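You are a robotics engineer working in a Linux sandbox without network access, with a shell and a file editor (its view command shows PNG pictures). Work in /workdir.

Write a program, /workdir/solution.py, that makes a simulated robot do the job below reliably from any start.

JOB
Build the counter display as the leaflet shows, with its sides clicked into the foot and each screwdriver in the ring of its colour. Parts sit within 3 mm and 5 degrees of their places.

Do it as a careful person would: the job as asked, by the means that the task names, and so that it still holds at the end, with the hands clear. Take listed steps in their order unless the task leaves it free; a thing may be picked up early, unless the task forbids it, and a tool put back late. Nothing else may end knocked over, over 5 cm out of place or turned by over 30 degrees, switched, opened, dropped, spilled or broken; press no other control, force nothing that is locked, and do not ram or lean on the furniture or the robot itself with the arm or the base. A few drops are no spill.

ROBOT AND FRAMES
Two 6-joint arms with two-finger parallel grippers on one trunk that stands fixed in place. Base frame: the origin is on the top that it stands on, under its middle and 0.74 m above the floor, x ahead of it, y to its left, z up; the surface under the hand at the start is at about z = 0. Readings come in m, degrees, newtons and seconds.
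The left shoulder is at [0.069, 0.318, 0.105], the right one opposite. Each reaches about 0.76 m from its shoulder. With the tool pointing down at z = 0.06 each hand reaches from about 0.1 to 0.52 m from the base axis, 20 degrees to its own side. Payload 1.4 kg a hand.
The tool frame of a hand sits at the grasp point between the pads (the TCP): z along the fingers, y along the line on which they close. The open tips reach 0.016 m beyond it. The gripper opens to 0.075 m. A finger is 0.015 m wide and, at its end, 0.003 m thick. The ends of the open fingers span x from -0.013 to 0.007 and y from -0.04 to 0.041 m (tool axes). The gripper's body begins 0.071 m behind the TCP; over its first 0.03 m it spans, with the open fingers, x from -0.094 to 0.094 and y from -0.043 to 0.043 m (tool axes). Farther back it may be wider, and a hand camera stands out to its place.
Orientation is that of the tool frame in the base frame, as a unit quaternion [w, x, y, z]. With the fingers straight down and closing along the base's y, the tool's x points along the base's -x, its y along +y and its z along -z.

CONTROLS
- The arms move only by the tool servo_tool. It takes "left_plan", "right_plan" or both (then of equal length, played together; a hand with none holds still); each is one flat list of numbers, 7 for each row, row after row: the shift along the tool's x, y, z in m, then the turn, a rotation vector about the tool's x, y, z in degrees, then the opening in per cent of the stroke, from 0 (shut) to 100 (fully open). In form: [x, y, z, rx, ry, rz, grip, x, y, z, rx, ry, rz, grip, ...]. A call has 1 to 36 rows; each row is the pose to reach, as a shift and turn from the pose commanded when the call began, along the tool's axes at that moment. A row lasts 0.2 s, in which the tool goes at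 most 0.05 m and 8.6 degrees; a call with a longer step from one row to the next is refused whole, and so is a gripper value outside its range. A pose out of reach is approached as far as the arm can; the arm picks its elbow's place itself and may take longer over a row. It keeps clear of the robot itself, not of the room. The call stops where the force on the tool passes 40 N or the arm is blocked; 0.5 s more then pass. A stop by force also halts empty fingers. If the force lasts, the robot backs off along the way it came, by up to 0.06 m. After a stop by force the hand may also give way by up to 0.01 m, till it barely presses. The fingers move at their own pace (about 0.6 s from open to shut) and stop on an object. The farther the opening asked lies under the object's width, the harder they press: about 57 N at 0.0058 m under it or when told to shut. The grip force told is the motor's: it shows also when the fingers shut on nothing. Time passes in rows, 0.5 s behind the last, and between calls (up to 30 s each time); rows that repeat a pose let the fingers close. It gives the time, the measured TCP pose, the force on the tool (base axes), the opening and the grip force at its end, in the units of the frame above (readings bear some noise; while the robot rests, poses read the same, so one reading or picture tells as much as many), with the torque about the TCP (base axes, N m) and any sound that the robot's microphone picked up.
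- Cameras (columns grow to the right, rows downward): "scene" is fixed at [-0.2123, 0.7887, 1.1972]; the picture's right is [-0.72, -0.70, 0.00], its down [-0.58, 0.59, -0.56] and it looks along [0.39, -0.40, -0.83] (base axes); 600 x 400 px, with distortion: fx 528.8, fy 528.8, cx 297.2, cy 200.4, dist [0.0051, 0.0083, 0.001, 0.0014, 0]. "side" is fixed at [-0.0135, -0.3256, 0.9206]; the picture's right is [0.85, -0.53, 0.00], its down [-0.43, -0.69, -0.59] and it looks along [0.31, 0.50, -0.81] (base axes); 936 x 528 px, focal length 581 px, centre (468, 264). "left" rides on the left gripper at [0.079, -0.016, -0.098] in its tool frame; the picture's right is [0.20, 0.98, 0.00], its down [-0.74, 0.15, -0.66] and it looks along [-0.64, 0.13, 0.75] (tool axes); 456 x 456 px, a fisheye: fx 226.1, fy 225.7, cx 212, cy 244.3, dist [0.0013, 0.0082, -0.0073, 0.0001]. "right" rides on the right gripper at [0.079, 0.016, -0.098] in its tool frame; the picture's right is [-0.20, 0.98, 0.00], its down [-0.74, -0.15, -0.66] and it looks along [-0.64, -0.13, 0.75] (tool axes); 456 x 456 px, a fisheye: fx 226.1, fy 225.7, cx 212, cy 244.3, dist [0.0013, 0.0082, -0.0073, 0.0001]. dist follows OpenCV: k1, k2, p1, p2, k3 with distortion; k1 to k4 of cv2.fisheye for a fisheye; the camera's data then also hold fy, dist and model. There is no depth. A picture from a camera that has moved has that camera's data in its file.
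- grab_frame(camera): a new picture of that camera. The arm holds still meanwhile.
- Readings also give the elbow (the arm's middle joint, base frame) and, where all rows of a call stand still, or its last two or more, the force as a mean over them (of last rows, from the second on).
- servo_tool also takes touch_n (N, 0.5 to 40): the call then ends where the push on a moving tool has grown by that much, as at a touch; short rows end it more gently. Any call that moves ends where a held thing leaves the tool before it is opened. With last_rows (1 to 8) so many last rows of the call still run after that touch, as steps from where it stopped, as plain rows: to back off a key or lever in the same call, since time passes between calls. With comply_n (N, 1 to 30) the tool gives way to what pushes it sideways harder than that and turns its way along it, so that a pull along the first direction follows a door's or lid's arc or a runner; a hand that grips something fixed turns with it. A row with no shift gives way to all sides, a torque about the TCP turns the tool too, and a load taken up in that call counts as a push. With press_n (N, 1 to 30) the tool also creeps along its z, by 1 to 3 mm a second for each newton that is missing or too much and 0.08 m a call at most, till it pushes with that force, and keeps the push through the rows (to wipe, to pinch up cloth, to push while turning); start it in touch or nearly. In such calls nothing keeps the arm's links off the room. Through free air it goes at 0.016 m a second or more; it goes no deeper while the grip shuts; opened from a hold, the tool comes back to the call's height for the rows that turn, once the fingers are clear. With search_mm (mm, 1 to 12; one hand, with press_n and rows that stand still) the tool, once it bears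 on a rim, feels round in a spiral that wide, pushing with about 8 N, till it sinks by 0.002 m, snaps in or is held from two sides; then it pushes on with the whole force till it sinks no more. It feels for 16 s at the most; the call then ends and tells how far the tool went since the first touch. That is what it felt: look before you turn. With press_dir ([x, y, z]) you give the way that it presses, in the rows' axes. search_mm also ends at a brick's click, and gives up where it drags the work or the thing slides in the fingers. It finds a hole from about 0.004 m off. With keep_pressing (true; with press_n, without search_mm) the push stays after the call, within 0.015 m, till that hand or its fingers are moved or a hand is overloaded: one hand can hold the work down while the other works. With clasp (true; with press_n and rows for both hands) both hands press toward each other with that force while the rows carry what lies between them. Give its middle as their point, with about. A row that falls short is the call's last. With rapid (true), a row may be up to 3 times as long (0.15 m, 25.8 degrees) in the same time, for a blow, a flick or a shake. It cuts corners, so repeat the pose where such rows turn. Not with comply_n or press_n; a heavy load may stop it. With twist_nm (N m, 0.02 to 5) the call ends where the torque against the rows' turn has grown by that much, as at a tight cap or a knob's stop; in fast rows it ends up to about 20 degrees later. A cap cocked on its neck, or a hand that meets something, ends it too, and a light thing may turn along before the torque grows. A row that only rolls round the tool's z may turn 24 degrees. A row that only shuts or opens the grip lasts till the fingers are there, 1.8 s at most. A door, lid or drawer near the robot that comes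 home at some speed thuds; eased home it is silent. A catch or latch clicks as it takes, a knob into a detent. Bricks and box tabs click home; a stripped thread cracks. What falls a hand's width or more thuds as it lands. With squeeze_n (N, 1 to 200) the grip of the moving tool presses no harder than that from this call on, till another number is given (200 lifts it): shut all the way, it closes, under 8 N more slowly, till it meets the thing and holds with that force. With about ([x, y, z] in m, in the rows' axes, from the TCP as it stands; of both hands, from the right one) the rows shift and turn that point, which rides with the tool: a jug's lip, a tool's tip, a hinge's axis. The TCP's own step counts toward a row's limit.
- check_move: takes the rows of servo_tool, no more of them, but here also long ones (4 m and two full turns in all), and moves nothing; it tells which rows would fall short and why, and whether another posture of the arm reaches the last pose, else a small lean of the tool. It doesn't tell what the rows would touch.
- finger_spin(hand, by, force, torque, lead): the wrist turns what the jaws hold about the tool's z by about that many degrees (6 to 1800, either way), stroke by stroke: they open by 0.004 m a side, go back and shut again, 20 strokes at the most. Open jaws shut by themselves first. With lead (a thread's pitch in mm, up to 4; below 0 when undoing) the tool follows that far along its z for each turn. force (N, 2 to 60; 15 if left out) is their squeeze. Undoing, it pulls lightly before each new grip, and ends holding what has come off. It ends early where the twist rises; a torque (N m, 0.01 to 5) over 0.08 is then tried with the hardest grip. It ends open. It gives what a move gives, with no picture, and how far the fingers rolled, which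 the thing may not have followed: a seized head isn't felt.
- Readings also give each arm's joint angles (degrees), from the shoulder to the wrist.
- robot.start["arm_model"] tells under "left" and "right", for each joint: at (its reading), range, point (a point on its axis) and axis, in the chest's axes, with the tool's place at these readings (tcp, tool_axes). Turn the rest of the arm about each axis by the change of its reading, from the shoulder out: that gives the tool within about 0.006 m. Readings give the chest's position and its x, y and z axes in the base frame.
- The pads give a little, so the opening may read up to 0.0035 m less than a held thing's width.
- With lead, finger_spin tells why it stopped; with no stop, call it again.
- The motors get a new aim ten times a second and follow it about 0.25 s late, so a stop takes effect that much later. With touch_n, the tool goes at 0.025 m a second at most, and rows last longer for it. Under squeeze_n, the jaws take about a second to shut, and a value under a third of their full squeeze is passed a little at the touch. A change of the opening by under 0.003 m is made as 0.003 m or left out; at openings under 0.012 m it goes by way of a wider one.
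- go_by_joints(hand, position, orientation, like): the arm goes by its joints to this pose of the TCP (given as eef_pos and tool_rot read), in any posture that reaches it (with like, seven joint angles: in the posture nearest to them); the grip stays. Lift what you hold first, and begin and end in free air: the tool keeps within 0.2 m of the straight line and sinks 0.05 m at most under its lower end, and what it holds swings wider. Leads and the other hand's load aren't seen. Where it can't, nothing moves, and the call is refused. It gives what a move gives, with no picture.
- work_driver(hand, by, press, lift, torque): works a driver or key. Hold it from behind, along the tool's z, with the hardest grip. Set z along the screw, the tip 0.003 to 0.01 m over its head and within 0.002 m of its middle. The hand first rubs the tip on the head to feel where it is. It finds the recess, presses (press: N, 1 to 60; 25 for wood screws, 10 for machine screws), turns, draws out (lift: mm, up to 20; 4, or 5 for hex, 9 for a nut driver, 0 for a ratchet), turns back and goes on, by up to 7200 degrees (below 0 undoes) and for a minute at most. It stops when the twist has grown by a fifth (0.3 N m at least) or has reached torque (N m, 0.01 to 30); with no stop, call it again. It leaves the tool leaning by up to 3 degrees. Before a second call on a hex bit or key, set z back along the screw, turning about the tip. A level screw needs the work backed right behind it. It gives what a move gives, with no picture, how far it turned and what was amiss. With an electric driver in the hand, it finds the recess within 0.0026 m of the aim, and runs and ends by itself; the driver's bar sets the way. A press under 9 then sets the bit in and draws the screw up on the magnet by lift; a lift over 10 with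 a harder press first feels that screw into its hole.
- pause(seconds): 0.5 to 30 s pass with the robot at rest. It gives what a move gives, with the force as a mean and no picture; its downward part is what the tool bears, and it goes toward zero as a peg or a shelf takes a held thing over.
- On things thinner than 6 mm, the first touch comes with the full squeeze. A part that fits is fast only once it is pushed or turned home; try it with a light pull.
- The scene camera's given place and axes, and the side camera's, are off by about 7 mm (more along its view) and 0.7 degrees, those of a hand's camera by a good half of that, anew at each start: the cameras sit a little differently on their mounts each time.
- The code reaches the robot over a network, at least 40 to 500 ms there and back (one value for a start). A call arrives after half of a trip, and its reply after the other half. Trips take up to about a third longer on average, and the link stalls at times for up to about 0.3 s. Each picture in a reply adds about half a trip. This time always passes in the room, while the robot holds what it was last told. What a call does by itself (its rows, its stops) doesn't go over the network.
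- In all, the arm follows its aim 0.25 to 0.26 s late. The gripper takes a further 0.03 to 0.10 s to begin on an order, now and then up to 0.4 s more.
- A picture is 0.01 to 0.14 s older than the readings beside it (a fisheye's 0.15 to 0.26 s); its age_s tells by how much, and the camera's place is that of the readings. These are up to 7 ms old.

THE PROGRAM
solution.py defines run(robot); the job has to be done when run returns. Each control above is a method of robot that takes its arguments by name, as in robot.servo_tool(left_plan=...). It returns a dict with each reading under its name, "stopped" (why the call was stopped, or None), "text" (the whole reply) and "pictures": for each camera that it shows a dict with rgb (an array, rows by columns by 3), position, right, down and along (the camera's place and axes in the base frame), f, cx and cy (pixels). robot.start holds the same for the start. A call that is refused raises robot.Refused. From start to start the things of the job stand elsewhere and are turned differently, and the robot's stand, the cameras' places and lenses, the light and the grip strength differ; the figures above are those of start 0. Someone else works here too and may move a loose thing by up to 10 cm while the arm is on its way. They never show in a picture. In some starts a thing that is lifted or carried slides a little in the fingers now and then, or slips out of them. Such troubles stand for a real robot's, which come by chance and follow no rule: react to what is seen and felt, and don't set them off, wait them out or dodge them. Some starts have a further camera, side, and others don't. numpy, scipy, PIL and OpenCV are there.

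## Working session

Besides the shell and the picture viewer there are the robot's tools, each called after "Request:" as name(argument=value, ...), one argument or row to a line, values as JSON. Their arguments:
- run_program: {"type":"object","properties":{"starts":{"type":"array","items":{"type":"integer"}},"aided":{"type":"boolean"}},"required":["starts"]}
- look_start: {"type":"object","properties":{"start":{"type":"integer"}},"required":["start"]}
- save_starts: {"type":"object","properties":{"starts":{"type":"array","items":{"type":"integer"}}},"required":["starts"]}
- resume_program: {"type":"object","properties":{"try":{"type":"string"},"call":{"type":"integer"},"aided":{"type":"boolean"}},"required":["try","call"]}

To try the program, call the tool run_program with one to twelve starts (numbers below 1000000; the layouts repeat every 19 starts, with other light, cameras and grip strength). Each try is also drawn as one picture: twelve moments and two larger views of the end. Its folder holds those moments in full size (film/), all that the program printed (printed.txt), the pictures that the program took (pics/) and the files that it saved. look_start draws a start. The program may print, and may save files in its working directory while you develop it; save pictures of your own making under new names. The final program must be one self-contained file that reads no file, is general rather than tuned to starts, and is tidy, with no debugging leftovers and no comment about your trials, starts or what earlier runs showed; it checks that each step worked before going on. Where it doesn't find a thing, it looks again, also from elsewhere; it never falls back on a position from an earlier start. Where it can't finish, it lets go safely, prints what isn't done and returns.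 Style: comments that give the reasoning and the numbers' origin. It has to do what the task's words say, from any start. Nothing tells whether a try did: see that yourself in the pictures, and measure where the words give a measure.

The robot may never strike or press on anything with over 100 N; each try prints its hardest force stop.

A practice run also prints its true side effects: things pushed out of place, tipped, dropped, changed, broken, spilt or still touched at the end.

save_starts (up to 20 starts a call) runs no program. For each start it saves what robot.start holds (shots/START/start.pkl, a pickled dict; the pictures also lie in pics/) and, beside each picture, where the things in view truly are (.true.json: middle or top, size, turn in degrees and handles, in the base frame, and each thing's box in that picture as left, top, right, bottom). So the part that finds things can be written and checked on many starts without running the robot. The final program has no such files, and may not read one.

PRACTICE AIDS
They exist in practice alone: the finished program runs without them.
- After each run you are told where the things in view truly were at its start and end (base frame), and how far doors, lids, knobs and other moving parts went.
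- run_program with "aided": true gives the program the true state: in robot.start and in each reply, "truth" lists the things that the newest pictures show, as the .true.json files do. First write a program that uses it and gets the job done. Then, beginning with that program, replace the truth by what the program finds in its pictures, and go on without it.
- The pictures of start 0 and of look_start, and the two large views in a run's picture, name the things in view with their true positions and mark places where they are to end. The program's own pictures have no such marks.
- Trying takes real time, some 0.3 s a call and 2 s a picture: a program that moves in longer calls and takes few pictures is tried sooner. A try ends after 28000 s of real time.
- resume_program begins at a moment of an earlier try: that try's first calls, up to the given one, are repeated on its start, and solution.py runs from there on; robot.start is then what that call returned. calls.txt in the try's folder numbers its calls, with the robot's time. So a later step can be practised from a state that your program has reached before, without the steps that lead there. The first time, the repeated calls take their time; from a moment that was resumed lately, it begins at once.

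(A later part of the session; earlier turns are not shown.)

```bash
cd /workdir; awk '/INSTALL two-hole/{f=1} f' runs/046_start88/log.txt | cut -c1-190 | sed -n 1,110p; sed -n 60,76p runs/046_start90/calls.txt | cut -c1-250
```

```text
INSTALL two-hole rail t 363.0 call 168
 PICK two-hole rail left at [ 0. 15. 23.] z [-0.    0.09 -1.  ] x [-0.    1.    0.09]
  look 63 left c174 t388 [-1.1  0.7  7.3 -0.9  0.  -0. ] first:0.15/60 foot:0.81/150 rest:1.00/27 leaflet:0.92/22 second:0.94/65 three:0.92/168 two:0.92/230
  look 64 left c176 t392 [ 0.6  1.9  3.3 -0.1 -0.1  0. ] foot:0.76/133 leaflet:1.00/13 first:0.92/25 second:0.94/25 three:0.95/35 two:0.90/228
  look 65 left c178 t395 [ 0.3  0.5  1.5  0.1 -0.1 -0. ] foot:0.57/101 leaflet:1.00/11 first:0.86/14 second:0.98/32 two:0.85/199
     found two 1.21 [196. 238.   0.]
  look 66 left c178 t395 [-0.1  0.1  0.1  0.   0.  -0. ] foot:0.57/101 leaflet:1.00/11 first:0.86/14 second:0.95/31 two:0.85/199
   clamp w 0.0389 [-0.4  0.  -0.9 -0.  -0.1 -0. ]
  look 67 left c182 t400 [ 0.4  0.9  1.8 -0.1  0.  -0.2] foot:0.80/141 leaflet:1.00/13 first:1.00/25 second:0.97/24 three:0.90/32 two:0.90/178
     in hand w 0.0389 [-1.3 -2.7 -0.9  1.  -0.2 -0.6]
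   call 183 stopped in row 13 (left hand): the held thing left the tool; the commanded pose is now the measured one None F [-0.8, -1.2, -0.5] w 0.0
install: the left arm was stopped: stopped in row 13 (left hand): the held thing left the tool; the commanded pose is now the measured one
INSTALL two-hole rail t 408.7 call 186
 SEARCH two-hole rail
  look 68 scene c187 t409 [ 2.2  3.4 -0.7 -0.2 -0.1  0.2] foot:0.65/76 rest:1.00/8 leaflet:0.56/55 first:0.86/75 second:0.91/29 three:0.86/80 yellow:0.97/44 blue:0.93/49 red:0.98/46 orange:0
     found two 1.33 [168. 242.   0.]
  look 69 side c188 t409 [-0.3  2.8 -1.7  0.1  0.   0. ] foot:0.64/68 rest:0.94/22 leaflet:0.58/51 sign:0.79/17 first:0.83/71 second:0.86/31 three:0.89/68 two:0.93/54 yellow:0.91/40 blue:0.9
  look 70 left c190 t415 [ 1.7 -0.9  0.4  0.1 -0.5  0.6] foot:0.75/122 rest:0.99/41 leaflet:0.69/34 sign:0.79/22 first:0.93/118 second:0.90/108 three:0.90/187 two:0.91/159 yellow:0.95/29 blu
 PICK two-hole rail left at [  0. -30.  23.] z [-0.    0.09 -1.  ] x [-0.    1.    0.09]
  look 71 left c193 t424 [-2.   1.6  4.6  0.1 -0.  -0.4] foot:0.76/127 rest:0.93/45 leaflet:0.95/15 second:0.92/110 three:0.91/90 two:0.99/232
  look 72 left c195 t428 [ 0.6  1.4  1.9  0.3 -0.2  0.1] foot:0.55/122 rest:1.00/20 leaflet:1.00/8 sign:1.00/9 second:0.95/109 three:1.00/7 two:0.93/211
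  look 73 left c197 t430 [ 0.6 -0.1  1.1  0.  -0.1 -0.1] foot:0.46/103 sign:1.00/13 second:0.96/93 two:0.89/207
   clamp w 0.0389 [-0.1  0.  -0.6  0.  -0.1 -0. ]
  look 74 left c201 t435 [-0.8 -0.2  0.  -0.1  0.1 -0.2] foot:0.60/120 rest:1.00/10 leaflet:0.95/8 sign:1.00/10 second:0.97/104 two:0.89/171
     in hand w 0.0389 [-0.1 -2.6 -0.8  1.2 -0.9  0.1]
checkpoint two_above call 204 time 446.9
  look 75 left c205 t447 [-0.6  3.   3.9 -0.5  0.1  0.1] foot:0.86/44 rest:0.99/34 leaflet:0.87/28 first:0.71/11 second:0.93/10 three:0.99/181 two:0.90/170
  look 76 right c206 t447 [-0.2 -1.3  0.2 -0.2 -0.1 -0.3] foot:0.68/81 rest:0.99/107 leaflet:0.54/20 sign:0.86/42 first:0.77/35 second:0.83/78 three:0.74/52 two:0.85/92 blue:0.80/10 red:0.75
     in hand w 0.0389 [-0.3 -2.6 -0.7  1.3 -0.7 -0.1]
     seen [-0.4 -5.6 33.3 -0.7 -5.6 32.8] rot [-0.1 -7.6  0.1]
  look 77 left c208 t451 [-0.3  0.6  1.3 -0.   0.   0.1] foot:0.82/46 rest:0.97/33 leaflet:0.84/16 first:0.82/12 second:0.95/15 three:0.98/171 two:0.93/171
  look 78 right c209 t451 [ 0.1  0.   0.1  0.   0.  -0. ] foot:0.67/81 rest:0.99/107 leaflet:0.58/18 sign:0.86/42 first:0.76/32 second:0.87/74 three:0.80/42 two:0.88/90 blue:0.80/7 red:0.71/
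     in hand w 0.0389 [-0.3 -2.8 -0.4  0.8 -0.9 -0.1]
     seen [ 1.  -0.7 20.6  1.  -0.7 20.1] rot [-0.1 -8.4  0. ]
     bear (0,) [-0.2  0.4 12.2 -0.5  0.4 12.2] rot [-0.  -8.3  0.1] F [-1.1  0.7 -0.3]
  look 79 left c213 t457 [ 0.5  0.8 -0.1  0.   0.   0. ] foot:0.83/48 rest:0.99/33 leaflet:1.00/8 first:0.85/15 second:0.75/14 three:0.98/161 two:0.94/172
  look 80 right c214 t457 [ 0.2 -0.   0.1  0.  -0.  -0. ] foot:0.66/74 rest:0.98/107 leaflet:0.54/18 sign:0.86/42 first:0.71/33 second:0.88/76 three:0.83/32 two:0.85/90 red:0.77/11
     in hand w 0.0388 [ 0.1 -2.8 -0.2  0.6 -2.8 -0.4]
     seen [ 0.6  0.4 15.4 -0.3  0.2  7.9] rot [-1.9 -8.6  0.4]
     bear () [-1.3  2.2 21.3 -1.3  2.2 22.2] rot [ 0.2 -7.8 -0. ] F [-2.   1.8 -2.3]
  look 81 left c218 t462 [-0.4  0.   0.7  0.1  0.1 -0.2] foot:0.84/50 rest:0.99/31 leaflet:0.97/21 first:0.58/27 second:0.93/11 three:0.98/175 two:0.96/167
  look 82 right c219 t462 [ 0.2 -0.   0.1  0.  -0.  -0. ] blue:0.32/6 foot:0.68/81 rest:0.99/107 leaflet:0.55/18 sign:0.86/41 first:0.74/30 second:0.88/77 three:0.79/39 two:0.83/87 red:0.79/
     in hand w 0.0388 [ 0.7 -2.8 -0.2  0.5 -8.4 -0.6]
     seen [-0.8  0.4 28.  -0.3 -0.5  7.8] rot [-5.3 -8.   0.2]
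   call 224 stopped in row 8 (left hand): the held thing left the tool; the commanded pose is now the measured one None F [-2.0, -0.6, -0.4] w 0.0
install: the left arm was stopped: stopped in row 8 (left hand): the held thing left the tool; the commanded pose is now the measured one
INSTALL two-hole rail t 476.9 call 228
 SEARCH two-hole rail
  look 83 scene c229 t477 [ 0.3 -0.2  0.1 -0.  -0.   0. ] foot:0.60/79 rest:0.86/21 leaflet:0.56/59 sign:0.57/24 first:0.83/75 second:0.86/41 three:0.88/104 yellow:0.97/44 blue:0.97/49 red:0
  look 84 side c230 t477 [-0.4 -0.1 -0.2 -0.   0.  -0. ] foot:0.59/73 rest:0.90/27 leaflet:0.55/51 sign:0.79/24 first:0.84/71 second:0.91/43 three:0.91/88 yellow:0.95/40 blue:0.95/39 red:0.9
  look 85 left c233 t490 [ 0.7  0.1 -0.  -0.1 -0.2  0.2] foot:0.62/121 rest:0.99/41 leaflet:0.75/33 sign:0.96/23 first:0.79/117 second:0.77/108 three:0.91/189 yellow:0.93/29 blue:0.84/42 red
  look 86 left c235 t494 [ 3.2  4.   0.6  0.6 -0.1 -0.2] foot:0.51/128 leaflet:0.50/58 first:0.84/119 second:0.84/87 three:0.92/264 yellow:0.73/16 blue:0.83/45 red:0.94/29 orange:0.98/18 gre
  look 87 left c237 t498 [-0.3  1.3  0.7  0.1 -0.2 -0.1] foot:0.57/126 leaflet:0.69/44 first:0.82/110 second:0.79/108 three:0.92/258 yellow:0.89/33 blue:0.92/49 red:0.97/50 orange:0.93/31
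  look 88 right c241 t511 [ 0.6 -0.3 -0.8  0.   0.1 -0.2] red:0.34/9 foot:0.58/81 rest:0.96/43 leaflet:0.79/25 sign:1.00/46 first:0.52/32 second:0.82/96 three:0.82/72 blue:0.51/11 orange:0.6
  look 89 left c246 t528 [-2.7  3.   1.9 -0.   0.3 -0.5] foot:0.30/41 leaflet:0.38/54 rest:0.75/8 sign:0.87/12 first:0.86/117 second:0.77/108 three:0.94/267 yellow:1.00/61 blue:0.87/31 red:0
  look 90 right c251 t543 [ 1.3  0.6  0.3  0.  -0.3 -0.1] foot:0.57/108 rest:0.99/34 leaflet:0.92/51 sign:0.95/59 first:0.70/87 second:0.82/105 three:0.85/158 yellow:0.45/7 blue:0.61/20 red:
     found red 1.0 [286. 517.  13.]
  look 91 right c251 t543 [0.1 0.1 0.1 0.  0.  0. ] foot:0.57/108 rest:0.99/34 leaflet:0.92/51 sign:0.95/59 first:0.69/87 second:0.82/105 three:0.85/158 yellow:0.49/7 blue:0.69/17 red:0.71/2
  look 92 left c256 t561 [-3.2  0.   2.8  0.6  0.3 -0.2] foot:0.59/67 rest:0.99/77 leaflet:0.75/21 sign:0.88/49 second:0.77/127 three:0.90/90
  look 93 left c259 t570 [ 7.5  1.3  3.5 -1.  -0.3  0.3] red:0.26/46 foot:0.68/52 leaflet:1.00/9 first:0.77/132 three:0.94/76 yellow:0.98/34 blue:0.86/43 orange:0.90/28 green:0.94/39
     found red 1.71 [374. 531.  12.]
  look 94 left c259 t570 [ 0.6 -0.1  0.1 -0.  -0.1 -0.1] foot:0.68/52 leaflet:1.00/8 first:0.77/133 three:0.94/75 yellow:0.98/34 blue:0.86/44 red:0.95/44 orange:0.90/28 green:0.92/39
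  look 95 left c262 t583 [-2.6  4.7  2.5  0.3  0.  -0.3] foot:0.23/30 leaflet:0.44/40 rest:0.98/81 sign:0.86/62 second:0.72/72 three:0.94/83
  look 96 right c266 t598 [-0.9 -2.1 -1.9 -0.7  0.1  0.3] blue:0.22/9 red:0.43/10 foot:0.47/64 rest:0.70/84 leaflet:0.84/27 sign:0.79/93 first:0.63/62 second:0.72/80 three:0.67/78 yellow:0.7
  look 97 left c269 t608 [ 3.4  3.8  2.4  0.7  0.5 -0.1] foot:0.39/27 leaflet:1.00/20 first:0.68/57 three:0.96/94 yellow:0.95/72 blue:0.94/57 red:1.00/62 orange:0.89/27 green:0.98/31
  look 98 left c271 t614 [-0.2  0.5 -0.6  0.6 -0.6 -0.6] yellow:0.82/30 blue:0.83/26 red:0.91/31 orange:0.96/31 green:0.92/26
  look 99 left c273 t617 [ 0.3 -1.1  1.   0.1  0.8  0.6] orange:0.19/32 green:0.30/38 blue:0.94/28 red:0.90/16
     found green 1.58 [126. 415.  12.]
  look 100 left c273 t617 [ 2.  -1.  -0.6 -0.1 -0.1 -0. ] blue:0.94/28 red:0.92/16 orange:0.82/32 green:0.87/35
  look 101 right c276 t625 [ 0.2 -0.4  1.6 -0.1  0.2 -0.1] foot:0.56/33 rest:0.83/44 leaflet:0.84/29 sign:0.76/52 second:0.74/73 three:0.81/28
  look 102 right c278 t628 [-0.8 -0.5  0.9  0.1  0.  -0.1] foot:0.79/7 rest:0.96/27 leaflet:0.72/39 sign:1.00/48
  look 103 right c280 t633 [-0.7  1.6  0.3 -0.1  0.1 -0. ] foot:0.71/8 rest:0.62/24 leaflet:0.95/23 sign:0.73/25 second:1.00/15
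install: the two-hole rail is nowhere to be seen
INSTALL two-hole rail t 635.6 call 282
 SEARCH two-hole rail
  look 104 scene c283 t636 [ 0.1 -0.   0.1  0.   0.   0. ] foot:0.85/15 leaflet:0.55/51 first:0.95/32 yellow:0.98/44 blue:0.97/49 red:0.97/48 orange:0.89/32 green:0.89/28
  look 105 side c284 t636 [-0.2 -0.3 -0.  -0.   0.  -0. ] foot:0.63/52 rest:0.82/12 leaflet:0.59/50 first:0.85/65 second:0.96/7 three:0.90/46 yellow:0.97/40 blue:0.96/39 red:0.98/39 orange:0
  look 106 left c287 t647 [ 1.1 -0.   1.1 -0.3 -0.2 -0. ] foot:0.61/122 rest:0.99/40 leaflet:0.67/34 sign:0.85/21 first:0.79/118 second:0.74/111 three:0.90/191 yellow:0.94/29 blue:0.85/42 re
  look 107 left c289 t651 [ 2.8  3.8  0.7  0.7 -0.1 -0.3] foot:0.55/142 rest:1.00/9 leaflet:0.53/55 first:0.84/120 second:0.80/90 three:0.94/263 yellow:0.61/16 blue:0.87/45 red:0.95/29 orang
  look 108 left c291 t654 [-0.5  0.8  1.   0.  -0.2 -0. ] foot:0.57/126 leaflet:0.67/44 first:0.84/104 second:0.81/108 three:0.93/256 yellow:0.91/37 blue:0.92/49 red:0.86/50 orange:0.95/31
  look 109 right c295 t667 [ 0.8 -0.2 -0.2 -0.  -0.1 -0.1] red:0.28/9 foot:0.57/81 rest:0.99/42 leaflet:0.80/25 sign:1.00/44 first:0.55/37 second:0.82/96 three:0.85/74 blue:0.63/13 orange:0.
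  look 110 left c300 t683 [-3.1  3.   2.3  0.   0.3 -0.5] foot:0.30/40 leaflet:0.35/53 rest:0.76/8 sign:0.87/11 first:0.89/115 second:0.78/100 three:0.94/266 yellow:1.00/60 blue:0.84/31 red:
  look 111 left c302 t690 [-1.9 -0.7  1.8  0.5  0.3 -0.2] foot:0.64/64 rest:0.99/77 leaflet:0.77/20 sign:0.83/49 second:0.79/127 three:0.90/85
  look 112 right c307 t707 [ 1.5  0.7  0.2  0.  -0.3 -0.2] foot:0.58/108 rest:0.99/34 leaflet:0.91/50 sign:0.98/59 first:0.71/88 second:0.82/105 three:0.86/158 yellow:0.49/7 blue:0.63/19 red
  look 113 left c311 t718 [ 5.6  0.3  2.7 -1.1 -0.2  0.8] foot:0.24/49 first:0.20/134 yellow:0.33/34 green:0.40/35 leaflet:1.00/8 three:0.94/73 blue:0.88/44 red:0.93/45 orange:0.96/26
     found foot 1.14 [332. 270.  -0.]
 FOOT MOVED
     found yellow 1.65 [405. 467.  12.]
     found green 1.53 [123. 415.  13.]
  look 114 left c311 t718 [ 0.7  0.2  0.1  0.  -0.1 -0. ] foot:0.66/49 leaflet:1.00/8 first:0.79/133 three:0.94/72 yellow:0.97/34 blue:0.86/44 red:0.93/45 orange:0.93/29 green:0.79/35
  look 115 left c314 t730 [-1.9  3.9  2.4  0.1 -0.1 -0.3] foot:0.19/29 leaflet:0.44/40 rest:0.97/80 sign:0.88/64 second:0.76/71 three:0.92/82
  look 116 right c318 t745 [-0.8 -1.2 -2.  -0.5  0.1  0.2] blue:0.21/8 foot:0.48/64 rest:0.79/85 leaflet:0.84/26 sign:0.73/92 first:0.63/62 second:0.75/81 three:0.67/78 yellow:0.71/9 red:0.4
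  look 117 left c321 t755 [ 2.4  3.   1.   0.5  0.4 -0.1] foot:0.36/27 leaflet:0.97/20 first:0.74/59 three:0.98/102 yellow:0.95/71 blue:0.96/57 red:0.99/62 orange:0.91/27 green:1.00/32
  look 118 left c323 t761 [-0.7  0.7 -0.5  0.5 -0.6 -0.4] yellow:0.79/30 blue:0.81/26 red:0.93/32 orange:0.98/31 green:0.92/27
  look 119 left c325 t764 [ 2.6 -1.5  0.2  0.   0.4  0.4] blue:0.93/28 red:0.92/16 orange:0.85/32 green:0.82/37
  look 120 right c328 t771 [-0.1 -0.2  1.5  0.1  0.  -0. ] foot:0.60/33 rest:0.81/44 leaflet:0.83/30 sign:0.74/52 second:0.73/73 three:0.78/30
  look 121 right c330 t774 [-0.9 -0.3  0.5  0.2  0.1 -0.1] foot:0.83/6 rest:0.91/27 leaflet:0.72/38 sign:1.00/48
  look 122 right c332 t779 [-0.6  1.7  0.3  0.1  0.  -0. ] foot:0.73/9 rest:0.62/24 leaflet:0.94/24 sign:0.70/25 second:1.00/17
install: the two-hole rail is nowhere to be seen
INSTALL two-hole rail t 781.5 call 334
 SEARCH two-hole rail
  look 123 scene c335 t782 [ 0.1  0.  -0.   0.  -0.   0. ] foot:0.79/16 leaflet:0.61/51 first:0.95/34 yellow:0.98/44 blue:0.97/49 red:0.97/48 orange:0.87/32 green:0.98/28
  look 124 side c336 t782 [-0.  -0.3 -0.2 -0.  -0.   0. ] foot:0.63/52 rest:0.82/12 leaflet:0.59/50 first:0.86/66 second:1.00/7 three:0.89/46 yellow:0.97/40 blue:0.96/39 red:0.98/39 orange:0
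  look 125 left c339 t793 [ 1.  -0.4  1.1 -0.3  0.1  0. ] foot:0.62/122 rest:0.98/40 leaflet:0.78/34 sign:0.81/21 first:0.79/117 second:0.78/109 three:0.92/188 yellow:0.93/29 blue:0.88/42 re
  look 126 left c341 t797 [ 2.5  3.3  1.1  0.6 -0.2 -0.3] foot:0.55/139 rest:1.00/9 leaflet:0.51/56 first:0.84/119 second:0.88/87 three:0.94/262 yellow:0.71/16 blue:0.89/45 red:0.97/28 orang
  look 127 left c343 t800 [-1.1  0.9  1.1  0.1 -0.2 -0. ] foot:0.58/126 leaflet:0.71/43 first:0.88/102 second:0.81/107 three:0.92/257 yellow:0.88/36 blue:0.93/49 red:0.97/50 orange:0.95/31
  look 128 right c347 t813 [ 0.7 -0.2  0.1  0.1 -0.2 -0. ] red:0.31/9 foot:0.56/81 rest:0.99/42 leaflet:0.79/26 sign:1.00/49 first:0.52/36 second:0.82/96 three:0.85/72 blue:0.57/13 orange:0.
  look 129 left c352 t830 [-3.1  3.1  2.4  0.   0.4 -0.4] foot:0.30/40 leaflet:0.34/54 rest:0.78/8 sign:0.90/11 first:0.88/115 second:0.81/101 three:0.94/267 yellow:0.99/60 blue:0.83/31 red:
  look 130 left c354 t837 [-1.2 -0.6  1.2  0.6  0.3 -0.3] foot:0.63/64 rest:0.99/77 leaflet:0.76/21 sign:0.83/50 second:0.79/127 three:0.89/87
  look 131 right c359 t854 [ 1.5  0.9  0.3  0.1 -0.2 -0. ] yellow:0.44/8 foot:0.58/108 rest:0.99/34 leaflet:0.93/50 sign:0.97/60 first:0.69/87 second:0.80/104 three:0.86/157 blue:0.66/19 red
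60 169.9 s servo_tool
61 172.5 s servo_tool
62 175.7 s servo_tool
63 178.8 s servo_tool
64 182.3 s servo_tool
65 183.7 s servo_tool
66 186.7 s servo_tool
67 188.7 s servo_tool
68 190.1 s servo_tool
69 192.9 s servo_tool
70 194.8 s servo_tool
71 196.2 s servo_tool
72 199.0 s servo_tool
73 201.4 s servo_tool
74 203.4 s servo_tool
75 205.2 s servo_tool
76 206.6 s servo_tool
```

```bash
cd /workdir; for d in runs/0[2-4]*_start*; do [ -f $d/log.txt ] && awk -v d=$d '/^INSTALL/{n=$2" "$3; ph="pre"} /clamp w/{ph="clamped"} /in hand/{if(ph=="clamped")ph="lifted"} /_above/{ph="above"} /call .*held thing left/{print d, n, ph}' $d/log.txt; done | awk '{print $2,$3,$4}' | sort | uniq -c; grep -n "def lose" -A14 src/c_vision.py; grep -n "def reset" -A12 src/c_vision.py; grep -n "def find(" -A48 src/c_vision.py
```

```text
      2 blue driver clamped
      1 green driver lifted
      2 orange driver clamped
      2 red driver clamped
      2 red driver lifted
      5 three-hole rail clamped
      1 three-hole rail lifted
      1 two-hole rail above
      3 two-hole rail clamped
      3 two-hole rail lifted
      3 yellow driver clamped
      1 yellow driver lifted
219:    def lose(self, fallen=False):
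220-        """Marks the thing as missing. Unless it has fallen, its old place stays out of bounds."""
221-        self.lost = self.place()
222-        if fallen:
223-            self.parent = self.pose = None
224-
225-    def distance(self, points):
226-        """How far each point lies from the thing's boxes."""
227-        local = carry(inverse(self.place()), points)[..., None, :] - self.shape.boxes[:, 0]
228-        return box_distance(local, self.shape.boxes[:, 1]).min(-1)
229-
230-    def pose_in(self, ancestor):
231-        return np.eye(4) if self is ancestor else self.parent.pose_in(ancestor) @ self.pose
232-
233-    def root(self):
191:    def reset(self, parent, pose, sigma):
192-        self.parent, self.pose, self.lost = parent, pose, None
193-        self.world.cover[self.span] = self.world.cover[:, self.span] = 0
194-        self.loosen(sigma)
195-
196-    def attach(self, parent):
197-        """Gives the node another parent; its place and what is known of it stay."""
198-        place, change = self.place(), np.eye(len(self.world.trial))
199-        change[self.span] = adjoint(inverse(place)) @ (self.slope() - (parent.slope() if parent else 0))
200-        self.world.cover = change @ self.world.cover @ change.T
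201-        self.parent, self.pose = parent, inverse(parent.place()) @ place if parent else place
202-
203-    def turn_over(self, symmetry):
585:    def find(self, picture, thing, low, high, mark=0):
586-        """Looks for a thing that rests on the table or in the rest. It counts as found where its
587-        colours fit and most of its edges are there. Gives the new mark, if that beats the old one."""
588-        camera, before, members = picture.camera, self.save(), self.members(thing)
589-        best, last = before, shift(*camera.place()[:2, 3]) if thing.pose is None else thing.place()
590-        reversible = thing.name == "foot" or (thing.name == "rest" and self.things["sign"] not in members)
591-        for stance, sigma in thing.shape.stances:
592-            for pose, score in self.guess(picture, self.colours(picture, thing, last), stance, low, high):
593-                if self.taken(thing, pose):
594-                    continue
595-                if reversible and pose[:3, 0] @ last[:3, 0] < 0:   # it looks alike from both ends
596-                    pose = pose @ turn(2, 180)
597-                # The guess shares the camera's error, which may be far more than its own.
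598-                thing.reset(camera, inverse(camera.place()) @ pose, np.zeros(6))
599-                thing.loosen(spread((5, 5, 10), (3, 3, 4)), inverse(stance))
600-                thing.settle(stance, sigma)
601-                sights, cover = self.fit(picture, lambda: self.sights(picture, members), (8, 6, 4, 3, 2, 2))
602-                self.commit(cover)
603-                support = borne_out(sights, thing)
604-                if support > thing.shape.proof - 0.1 * (len(members) > 1):
605-                    new = score + support * (0.5 + 0.5 * max(sight.share for sight in sights))
606-                    best, mark = (self.save(), new) if new > mark else (best, mark)
607-                self.restore(before)
608-        self.restore(best)
609-        return mark
610-
611-    def find_near(self, picture, thing, sights):
612-        """Checks whether a thing on the table fits better somewhere near by, where someone may have put it."""
613-        place = thing.place()
614-        value, seen = picture.probe(self.colours(picture, thing, place), place[None], picture.camera.place(), self.arm_boxes())
615-        share = max((sight.share for sight in sights if sight.thing.rides(thing)), default=0)
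616-        mark = max(value[0] / (seen[0] + 0.25) + borne_out(sights, thing) * (0.5 + 0.5 * share) + 0.2, 0.9)
617-        return self.find(picture, thing, place[:2, 3] - 0.14, place[:2, 3] + 0.14, mark) > mark
618-
619-    def rivals(self, sights, sigma, about):
620-        """Other poses of a thing, as steps about a frame in its axes, at which its colours fit
621-        all these sights about as well or better."""
622-        frames = [inverse(sight.picture.camera.place()) @ sight.thing.place() @ about for sight in sights]
623-
624-        def poses(steps):
625-            return [frame @ from_step(steps * sigma) @ inverse(about) for frame in frames]
626-
627-        def score(steps):
628-            contrast = sum(sight.contrast(pose) for sight, pose in zip(sights, poses(steps)))
629-            return contrast / sum(sight.worth.sum() for sight in sights) - 0.001 * (steps ** 2).sum(1)
630-
631-        def apart(steps, step):
632-            """By how many pixels the poses differ."""
633-            pixels = np.concatenate([sight.picture.pixels(carry(pose, sight.points[::len(sight.points) // 12 + 1]))
```

```bash
cd /workdir; awk '/INSTALL sign/{f=1} /INSTALL yellow/{f=0} f' runs/046_start95/log.txt | grep -v "^  look" | cut -c1-150; awk '/INSTALL orange/{f=1} f' runs/046_start95/log.txt | grep -v "^  look" | cut -c1-150 | head -40;  awk '/INSTALL green/{f=1} f' runs/046_start87/log.txt | grep -v "^  look" | cut -c1-150
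```

```text
INSTALL sign t 639.9 call 248
 PICK sign right at [ 0. 30. 98.] z [ 0.   -0.94 -0.34] x [-0.    0.34 -0.94]
   clamp w 0.0042 [-0.4 -0.  -0.3 -0.  -0.2 -0. ]
     in hand w 0.0042 [-1.4 -0.5 -0.9 -0.  -0.1 -0.1]
checkpoint sign_above call 271 time 707.8
     in hand w 0.0042 [-0.9 -0.8 -0.2 -0.2 -0.1 -0.1]
     seen [ 1.6  0.8 48.2  1.3  0.8 48.7] rot [ 0.1 -0.4 -0.1]
     in hand w 0.0042 [-1.1 -0.9 -0.3 -0.2 -0.1 -0. ]
     seen [-1.2  0.6 37.4  0.2  0.6 37.8] rot [ 0.1 -0.3  0.4]
     bear (0,) [-0.8  0.3 31.2  0.2  0.3 30.6] rot [-0.2  0.3  0.3] F [2.2 0.8 2.1]
     in hand w 0.0042 [-0.8 -0.9  0.1 -0.  -0.1  0. ]
     seen [-0.3  0.6 31.2 -0.   0.6 30.4] rot [-0.2  0.4  0.1]
     bear (4,) [ 1.1 -6.3  8.  -2.  -6.1 15.7] rot [ 2.  -1.3 -0.8] F [0.6 0.5 0.4]
     in hand w 0.0042 [-1.4 -0.9 -0.  -0.2  0.  -0.3]
     seen [ 0.5 -5.9  8.7 -0.9 -5.8 16.5] rot [ 2.  -0.9 -0.4]
     bear (np.float64(0.0),) [-0.  -0.9 15.7 -0.6 -0.9 16.7] rot [ 0.3  0.1 -0.1] F [2.1 0.9 1. ]
     bear (1.2,) [-1.   0.1 -0.3 -0.8  0.1  0.3] rot [ 0.2 -0.1  0.1] F [3.7 1.6 2.5]
     in hand w 0.0042 [-1.2 -0.7 -0.  -0.  -0.  -0.2]
     seen [ 0.  -0.4 -0.1 -0.5 -0.4 -0.2] rot [-0.  -0.  -0.1]
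checkpoint sign_in call 287 time 733.6
     confirm [ 0.1  3.2 -0.1  0.1  3.2 -0.1] rot [-0.   0.1  0. ]
install: the sign sits 3.2 mm off its place
INSTALL sign t 750.4 call 295
 PICK sign right at [ 0. 70. 98.] z [ 0.   -0.94 -0.34] x [-0.    0.34 -0.94]
   clamp w 0.0042 [ 0.4 -0.   0.4  0.  -0.2 -0. ]
     in hand w 0.0042 [ 0.5 -0.9  0.5 -0.3 -0.8 -0.4]
checkpoint sign_above call 313 time 796.0
     in hand w 0.0042 [-0.1 -1.  -2.2  0.   0.2 -0.4]
     seen [ 3.  -3.5 46.8  1.3 -3.4 52.5] rot [ 1.5 -0.7 -0.5]
     in hand w 0.0042 [ 0.  -0.9 -1.8  0.   0.1 -0.4]
     seen [-0.4  0.7 38.5  0.3  0.7 38.1] rot [-0.1  0.2  0.2]
     bear (0,) [ 0.3 -0.3 29.3 -0.4 -0.3 28.8] rot [-0.1 -0.  -0.2] F [1.8 1.2 1.4]
     in hand w 0.0042 [-0.2 -0.9 -2.3  0.1  0.1 -0.3]
     seen [ 0.3 -0.3 29.4 -0.3 -0.3 28.6] rot [-0.2 -0.1 -0.2]
     bear (np.float64(0.0),) [ 0.7 -0.5 16.9 -0.2 -0.5 16.3] rot [-0.1 -0.3 -0.2] F [2.4 1.5 1.3]
     bear (1.2,) [ 0.6 -1.3 -1.2 -0.2 -1.3 -0.8] rot [ 0.1 -0.1 -0.2] F [-0.6 -0.3 -0.5]
     in hand w 0.0042 [-0.  -0.7 -3.3  0.   0.1 -0.4]
     seen [ 0.5 -1.6 -0.5  0.4 -1.6 -0.6] rot [-0.   0.1 -0. ]
     bear (1.2,) [-0.4  0.4 -0.8 -0.1  0.4 -0.5] rot [ 0.1 -0.5  0.1] F [ 2.4 -0.1  2.3]
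     in hand w 0.0042 [ 0.1 -0.7 -3.9  0.1  0.1 -0.3]
     seen [ 0.4 -0.  -0.8  0.4 -0.  -0.7] rot [ 0.  -0.6  0. ]
checkpoint sign_in call 334 time 830.6
     refit sign
     confirm [ 0.6 -3.5 -0.4 -0.9 -3.5 -0.1] rot [ 0.1  0.3 -0.4]
install: the sign sits 3.5 mm off its place
INSTALL sign t 847.6 call 341
 PICK sign right at [ 0. 70. 98.] z [ 0.   -0.94 -0.34] x [-0.    0.34 -0.94]
   clamp w 0.0042 [ 0.3 -0.   0.5 -0.  -0.2 -0. ]
     in hand w 0.0042 [ 0.3 -0.7  0.2 -0.2 -0.3  0.1]
checkpoint sign_above call 360 time 894.6
     in hand w 0.0042 [ 1.4 -0.9  0.3 -0.1 -0.2 -0. ]
     seen [ 0.1 -0.5 51.2  0.1 -0.5 51.4] rot [ 0.1  0.2 -0. ]
     in hand w 0.0042 [ 1.2 -1.   0.8 -0.  -0.1 -0.1]
     seen [-0.8 -1.  37.  -1.1 -1.  38.5] rot [ 0.4 -0.4 -0.1]
     bear (0,) [-0.6  1.5 26.2 -0.6  1.5 25.3] rot [-0.2  0.   0. ] F [2.5 1.3 0. ]
     in hand w 0.0042 [ 1.  -0.8 -0.1 -0.  -0.1 -0. ]
     seen [-0.3  0.7 26.4  0.   0.7 25.4] rot [-0.3 -0.1  0.1]
     bear (np.float64(0.0),) [-0.9  1.3 15.4 -0.3  1.3 14.2] rot [-0.3  0.1  0.2] F [1.9 1.2 1. ]
     bear (1.2,) [ 0.3  0.4 -0.7  0.   0.4 -0.1] rot [ 0.2  0.  -0.1] F [2.5 0.6 2.1]
     in hand w 0.0042 [ 1.6 -0.9 -0.6  0.1 -0.2 -0. ]
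     seen [ 0.6  0.5 -0.1  0.3  0.5 -0.5] rot [-0.1  0.2 -0.1]
checkpoint sign_in call 374 time 915.1
     confirm [ 0.7  0.8 -0.2 -0.3  0.8 -0.5] rot [-0.1  0.1 -0.3]
 DONE sign [ 0.   0.8 -0.   0.   0.8 -0. ] rot [ 0. -0.  0.]
checkpoint sign call 379 time 924.0
INSTALL orange driver t 1406.0 call 548
 PICK orange driver left at [ 7.  0. 34.] z [-0.94  0.   -0.34] x [ 0.34 -0.   -0.94]
     found orange 1.61 [157. 451.  13.]
     found orange 1.67 [157. 451.  13.]
   clamp w 0.0278 [-0.5  0.   0.   0.   0.3  0. ]
     in hand w 0.0278 [-0.2  0.  -0.6 -0.2  0.1  0.1]
checkpoint orange_above call 569 time 1486.9
     in hand w 0.0278 [-0.   0.1 -1.4 -0.4  1.1 -0.1]
     seen [-2.8  0.1 59.2] rot [ 0.  -1.5  0.1]
     in hand w 0.0278 [ 0.5  0.  -1.1 -0.9 -1.2 -0.4]
     seen [ 1.9 -3.7 45.4] rot [0.6 2.3 0.6]
     bear (0,) [-0.4  0.5 34.3] rot [ 0. -0. -0.] F [-0.4  0.8  1. ]
     in hand w 0.0278 [ 0.2 -0.  -1.  -1.3 -1.3 -0.2]
     seen [ 1.   0.9 34.9] rot [-0.5  0.3  0.3]
     bear (np.float64(0.0),) [ 0.4  0.9 22.6] rot [ 0.2  0.1 -0.2] F [-0.1 -3.1  1.3]
     bear (1.2,) [-1.3  1.   0.5] rot [ 0.4 -0.  -0.2] F [ 0.3 -0.3  2. ]
checkpoint orange_in call 582 time 1510.0
     confirm [-0.4 -0.2  0.1] rot [ 0.1  0.6 -2.3]
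 DONE orange driver [-0.4 -0.2  0.1] rot [ 0.1  0.6 -2.3]
checkpoint orange call 586 time 1513.9
INSTALL green driver t 1513.9 call 586
 PICK green driver left at [ 7.  0. 35.] z [-0.89  0.   -0.45] x [ 0.45 -0.   -0.89]
   clamp w 0.0278 [-0.2  0.  -0.8  0.  -0.2 -0. ]
     in hand w 0.0278 [-0.5  0.1 -1.2  0.   0.8 -0.5]
checkpoint green_above call 608 time 1595.6
     in hand w 0.0278 [-0.7  0.1 -0.9 -0.8 -0.2 -0.7]
     seen [ 1.1  1.6 56.4] rot [-0.7  0.6  1.2]
     in hand w 0.0278 [-0.7  0.1 -0.8 -1.4 -1.1 -0.8]
     seen [ 0.7 -0.4 46.1] rot [-0.1  1.3  0.6]
     bear (0,) [ 0.9  1.  36.2] rot [ 0.1  0.1 -0.2] F [-1.4 -0.8 -0.4]
     in hand w 0.0278 [-0.9 -0.  -0.5 -1.9  0.1 -0.9]
     seen [-0.   1.5 36. ] rot [-0.  -1.2  0.1]
     bear (np.float64(0.0),) [-0.6  1.  24.4] rot [ 0.8 -0.4 -0.4] F [ 0.2 -1.1  0.8]
     bear (1.2,) [-1.4  1.4  0.5] rot [ 0.5 -0.4 -0.6] F [-0.5 -1.3  2.3]
checkpoint green_in call 622 time 1619.2
     confirm [0.2 0.4 0.8] rot [ 0.3  0.8 -1.3]
 DONE green driver [0.2 0.4 0.8] rot [ 0.3  0.8 -1.3]
checkpoint green call 626 time 1623.1
 REVIEW
The display is built.
INSTALL green driver t 1010.2 call 464
 PICK green driver left at [14.  7. 34.] z [-0.89 -0.43 -0.17] x [ 0.16  0.08 -0.98]
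   clamp w 0.0243 [-1.   0.   0.4 -0.  -0.1 -0. ]
     in hand w 0.0243 [ 0.1  0.3 -0.7  0.1  0.8  0.1]
checkpoint green_above call 485 time 1074.2
     in hand w 0.0241 [ 0.3  0.4 -0.8  0.4 -0.4 -0.1]
     seen [-0.2  0.3 56.8] rot [-0.   0.9 -0.4]
     in hand w 0.0241 [ 0.2  0.3 -0.8  0.5 -0.4  0. ]
     seen [-0.1 -1.6 46. ] rot [-0.   0.2 -0.5]
     bear (0,) [ 0.6 -3.  38.3] rot [0.2 1.1 0.2] F [ 0.7 -0.1  2.5]
     in hand w 0.0241 [ 0.1  0.3 -0.7  0.7 -0.1 -0. ]
     seen [ 1.  -2.9 38.3] rot [0.5 0.9 0.2]
     bear (4,) [ 0.1 -2.5 37.4] rot [0.2 1.1 0.3] F [0.1 2.1 4.5]
     in hand w 0.0241 [ 0.2  0.1 -0.9  0.9 -0.7  0.3]
     seen [ 1.1 -3.2 38.3] rot [-0.2  1.8  0.3]
     bear () [-1.   2.6 38.9] rot [-0.  -0.6 -0. ] F [ 0.5 -0.3 -2.1]
     in hand w 0.0241 [ 0.1  0.5 -1.1  1.6 -0.5  0.4]
     seen [-0.9 -0.5 45.5] rot [-0.2 -0.1 -1. ]
     bear (0,) [ 0.4 -1.4 35.8] rot [0.1 0.2 0.1] F [-0.3 -0.3  1. ]
     in hand w 0.0241 [ 0.2  0.8 -1.   2.  -0.8  0.4]
     seen [ 1.1 -1.5 35.6] rot [-0.   0.6 -0.1]
     bear (np.float64(0.0),) [ 3.2 -3.9 34. ] rot [-0.   1.5  0.3] F [-2.9  4.4  3.9]
     bear () [ 2.7 -0.7 44.7] rot [-0.3 -0.5  0.1] F [-0.4  0.  -2.1]
install: the green driver jams
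INSTALL green driver t 1114.9 call 514
checkpoint green_above call 519 time 1134.3
     in hand w 0.0241 [-0.2  0.7 -1.1  1.7  1.   0.4]
     seen [-2.   2.5 58.1] rot [ 1.  -1.7  0.1]
     in hand w 0.0241 [-0.3  0.7 -1.   2.   1.4  0.8]
     seen [-0.5 -0.2 45.9] rot [ 0.4 -0.4 -0.4]
     bear (0,) [ 0.3 -0.8 33.8] rot [-0.2  0.2  0.1] F [0.  0.3 1.2]
     in hand w 0.0241 [-0.6  0.7 -1.   2.4  1.4  0.6]
     seen [ 0.9 -1.1 33.7] rot [-0.3  0.4 -0.1]
     bear (np.float64(0.0),) [ 2.4 -4.  33.1] rot [-0.7  1.8 -0. ] F [-2.9  4.3  4.6]
     bear () [ 2.   0.2 44.4] rot [-0.3 -0.5 -0.1] F [-0.7 -0.3 -1.5]
install: the green driver jams
INSTALL green driver t 1151.9 call 533
 LAY green driver [0.27 0.16 0.01]
     in hand w 0.0241 [-0.4  0.9 -1.4  2.8  3.7  0.4]
     bear () [ 93.7 190.8 -34.4] rot [-51.8 -78.5 -51.2] F [-0.5 -0.1  2.1]
 PICK green driver left at [12.  3. 37.] z [-0.87 -0.2  -0.45] x [ 0.44  0.1  -0.89]
   clamp w 0.0272 [-0.1 -0.  -0.8 -0.   0.  -0. ]
     in hand w 0.0272 [ 0.3 -0.  -0.8 -0.2  1.   0.4]
checkpoint green_above call 559 time 1224.7
     in hand w 0.027 [ 1.2 -0.1 -1.7 -0.3 -2.1  0.4]
     seen [ 1.3 -4.1 57.9] rot [-0.4  3.1  0.5]
     in hand w 0.027 [ 1.1 -0.1 -1.7 -1.  -1.7  0.4]
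     seen [ 1.2  0.6 44.3] rot [-0.7 -0.1  0.6]
     bear (0,) [ 0.5  0.1 36.3] rot [0.2 0.1 0.1] F [ 0.4 -3.1  0.9]
     in hand w 0.027 [ 1.2 -0.2 -1.5 -1.4 -1.6  0.1]
     seen [-0.2  0.2 35.9] rot [0.4 0.  0.5]
     bear (np.float64(0.0),) [ 0.3  0.6 24.7] rot [0.3 0.4 0.3] F [0.2 0.8 1.2]
     bear (1.2,) [-1.6  1.8  0.3] rot [ 0.3 -0.1 -0.1] F [0.3 0.8 0.7]
checkpoint green_in call 572 time 1243.2
     confirm [-0.4  0.1  0.5] rot [ -0.3   0.4 -11.1]
 DONE green driver [-0.4  0.1  0.5] rot [ -0.3   0.4 -11.1]
checkpoint green call 576 time 1246.4
 REVIEW
     found foot 1.15 [310. -52.  -0.]
 FOOT MOVED
INSTALL green driver t 1293.4 call 586
     confirm [-0.8  0.4  0.2] rot [ 0.5  0.4 -0.2]
 DONE green driver [-0.8  0.4  0.2] rot [ 0.5  0.4 -0.2]
checkpoint green call 592 time 1309.2
The display is built.
```

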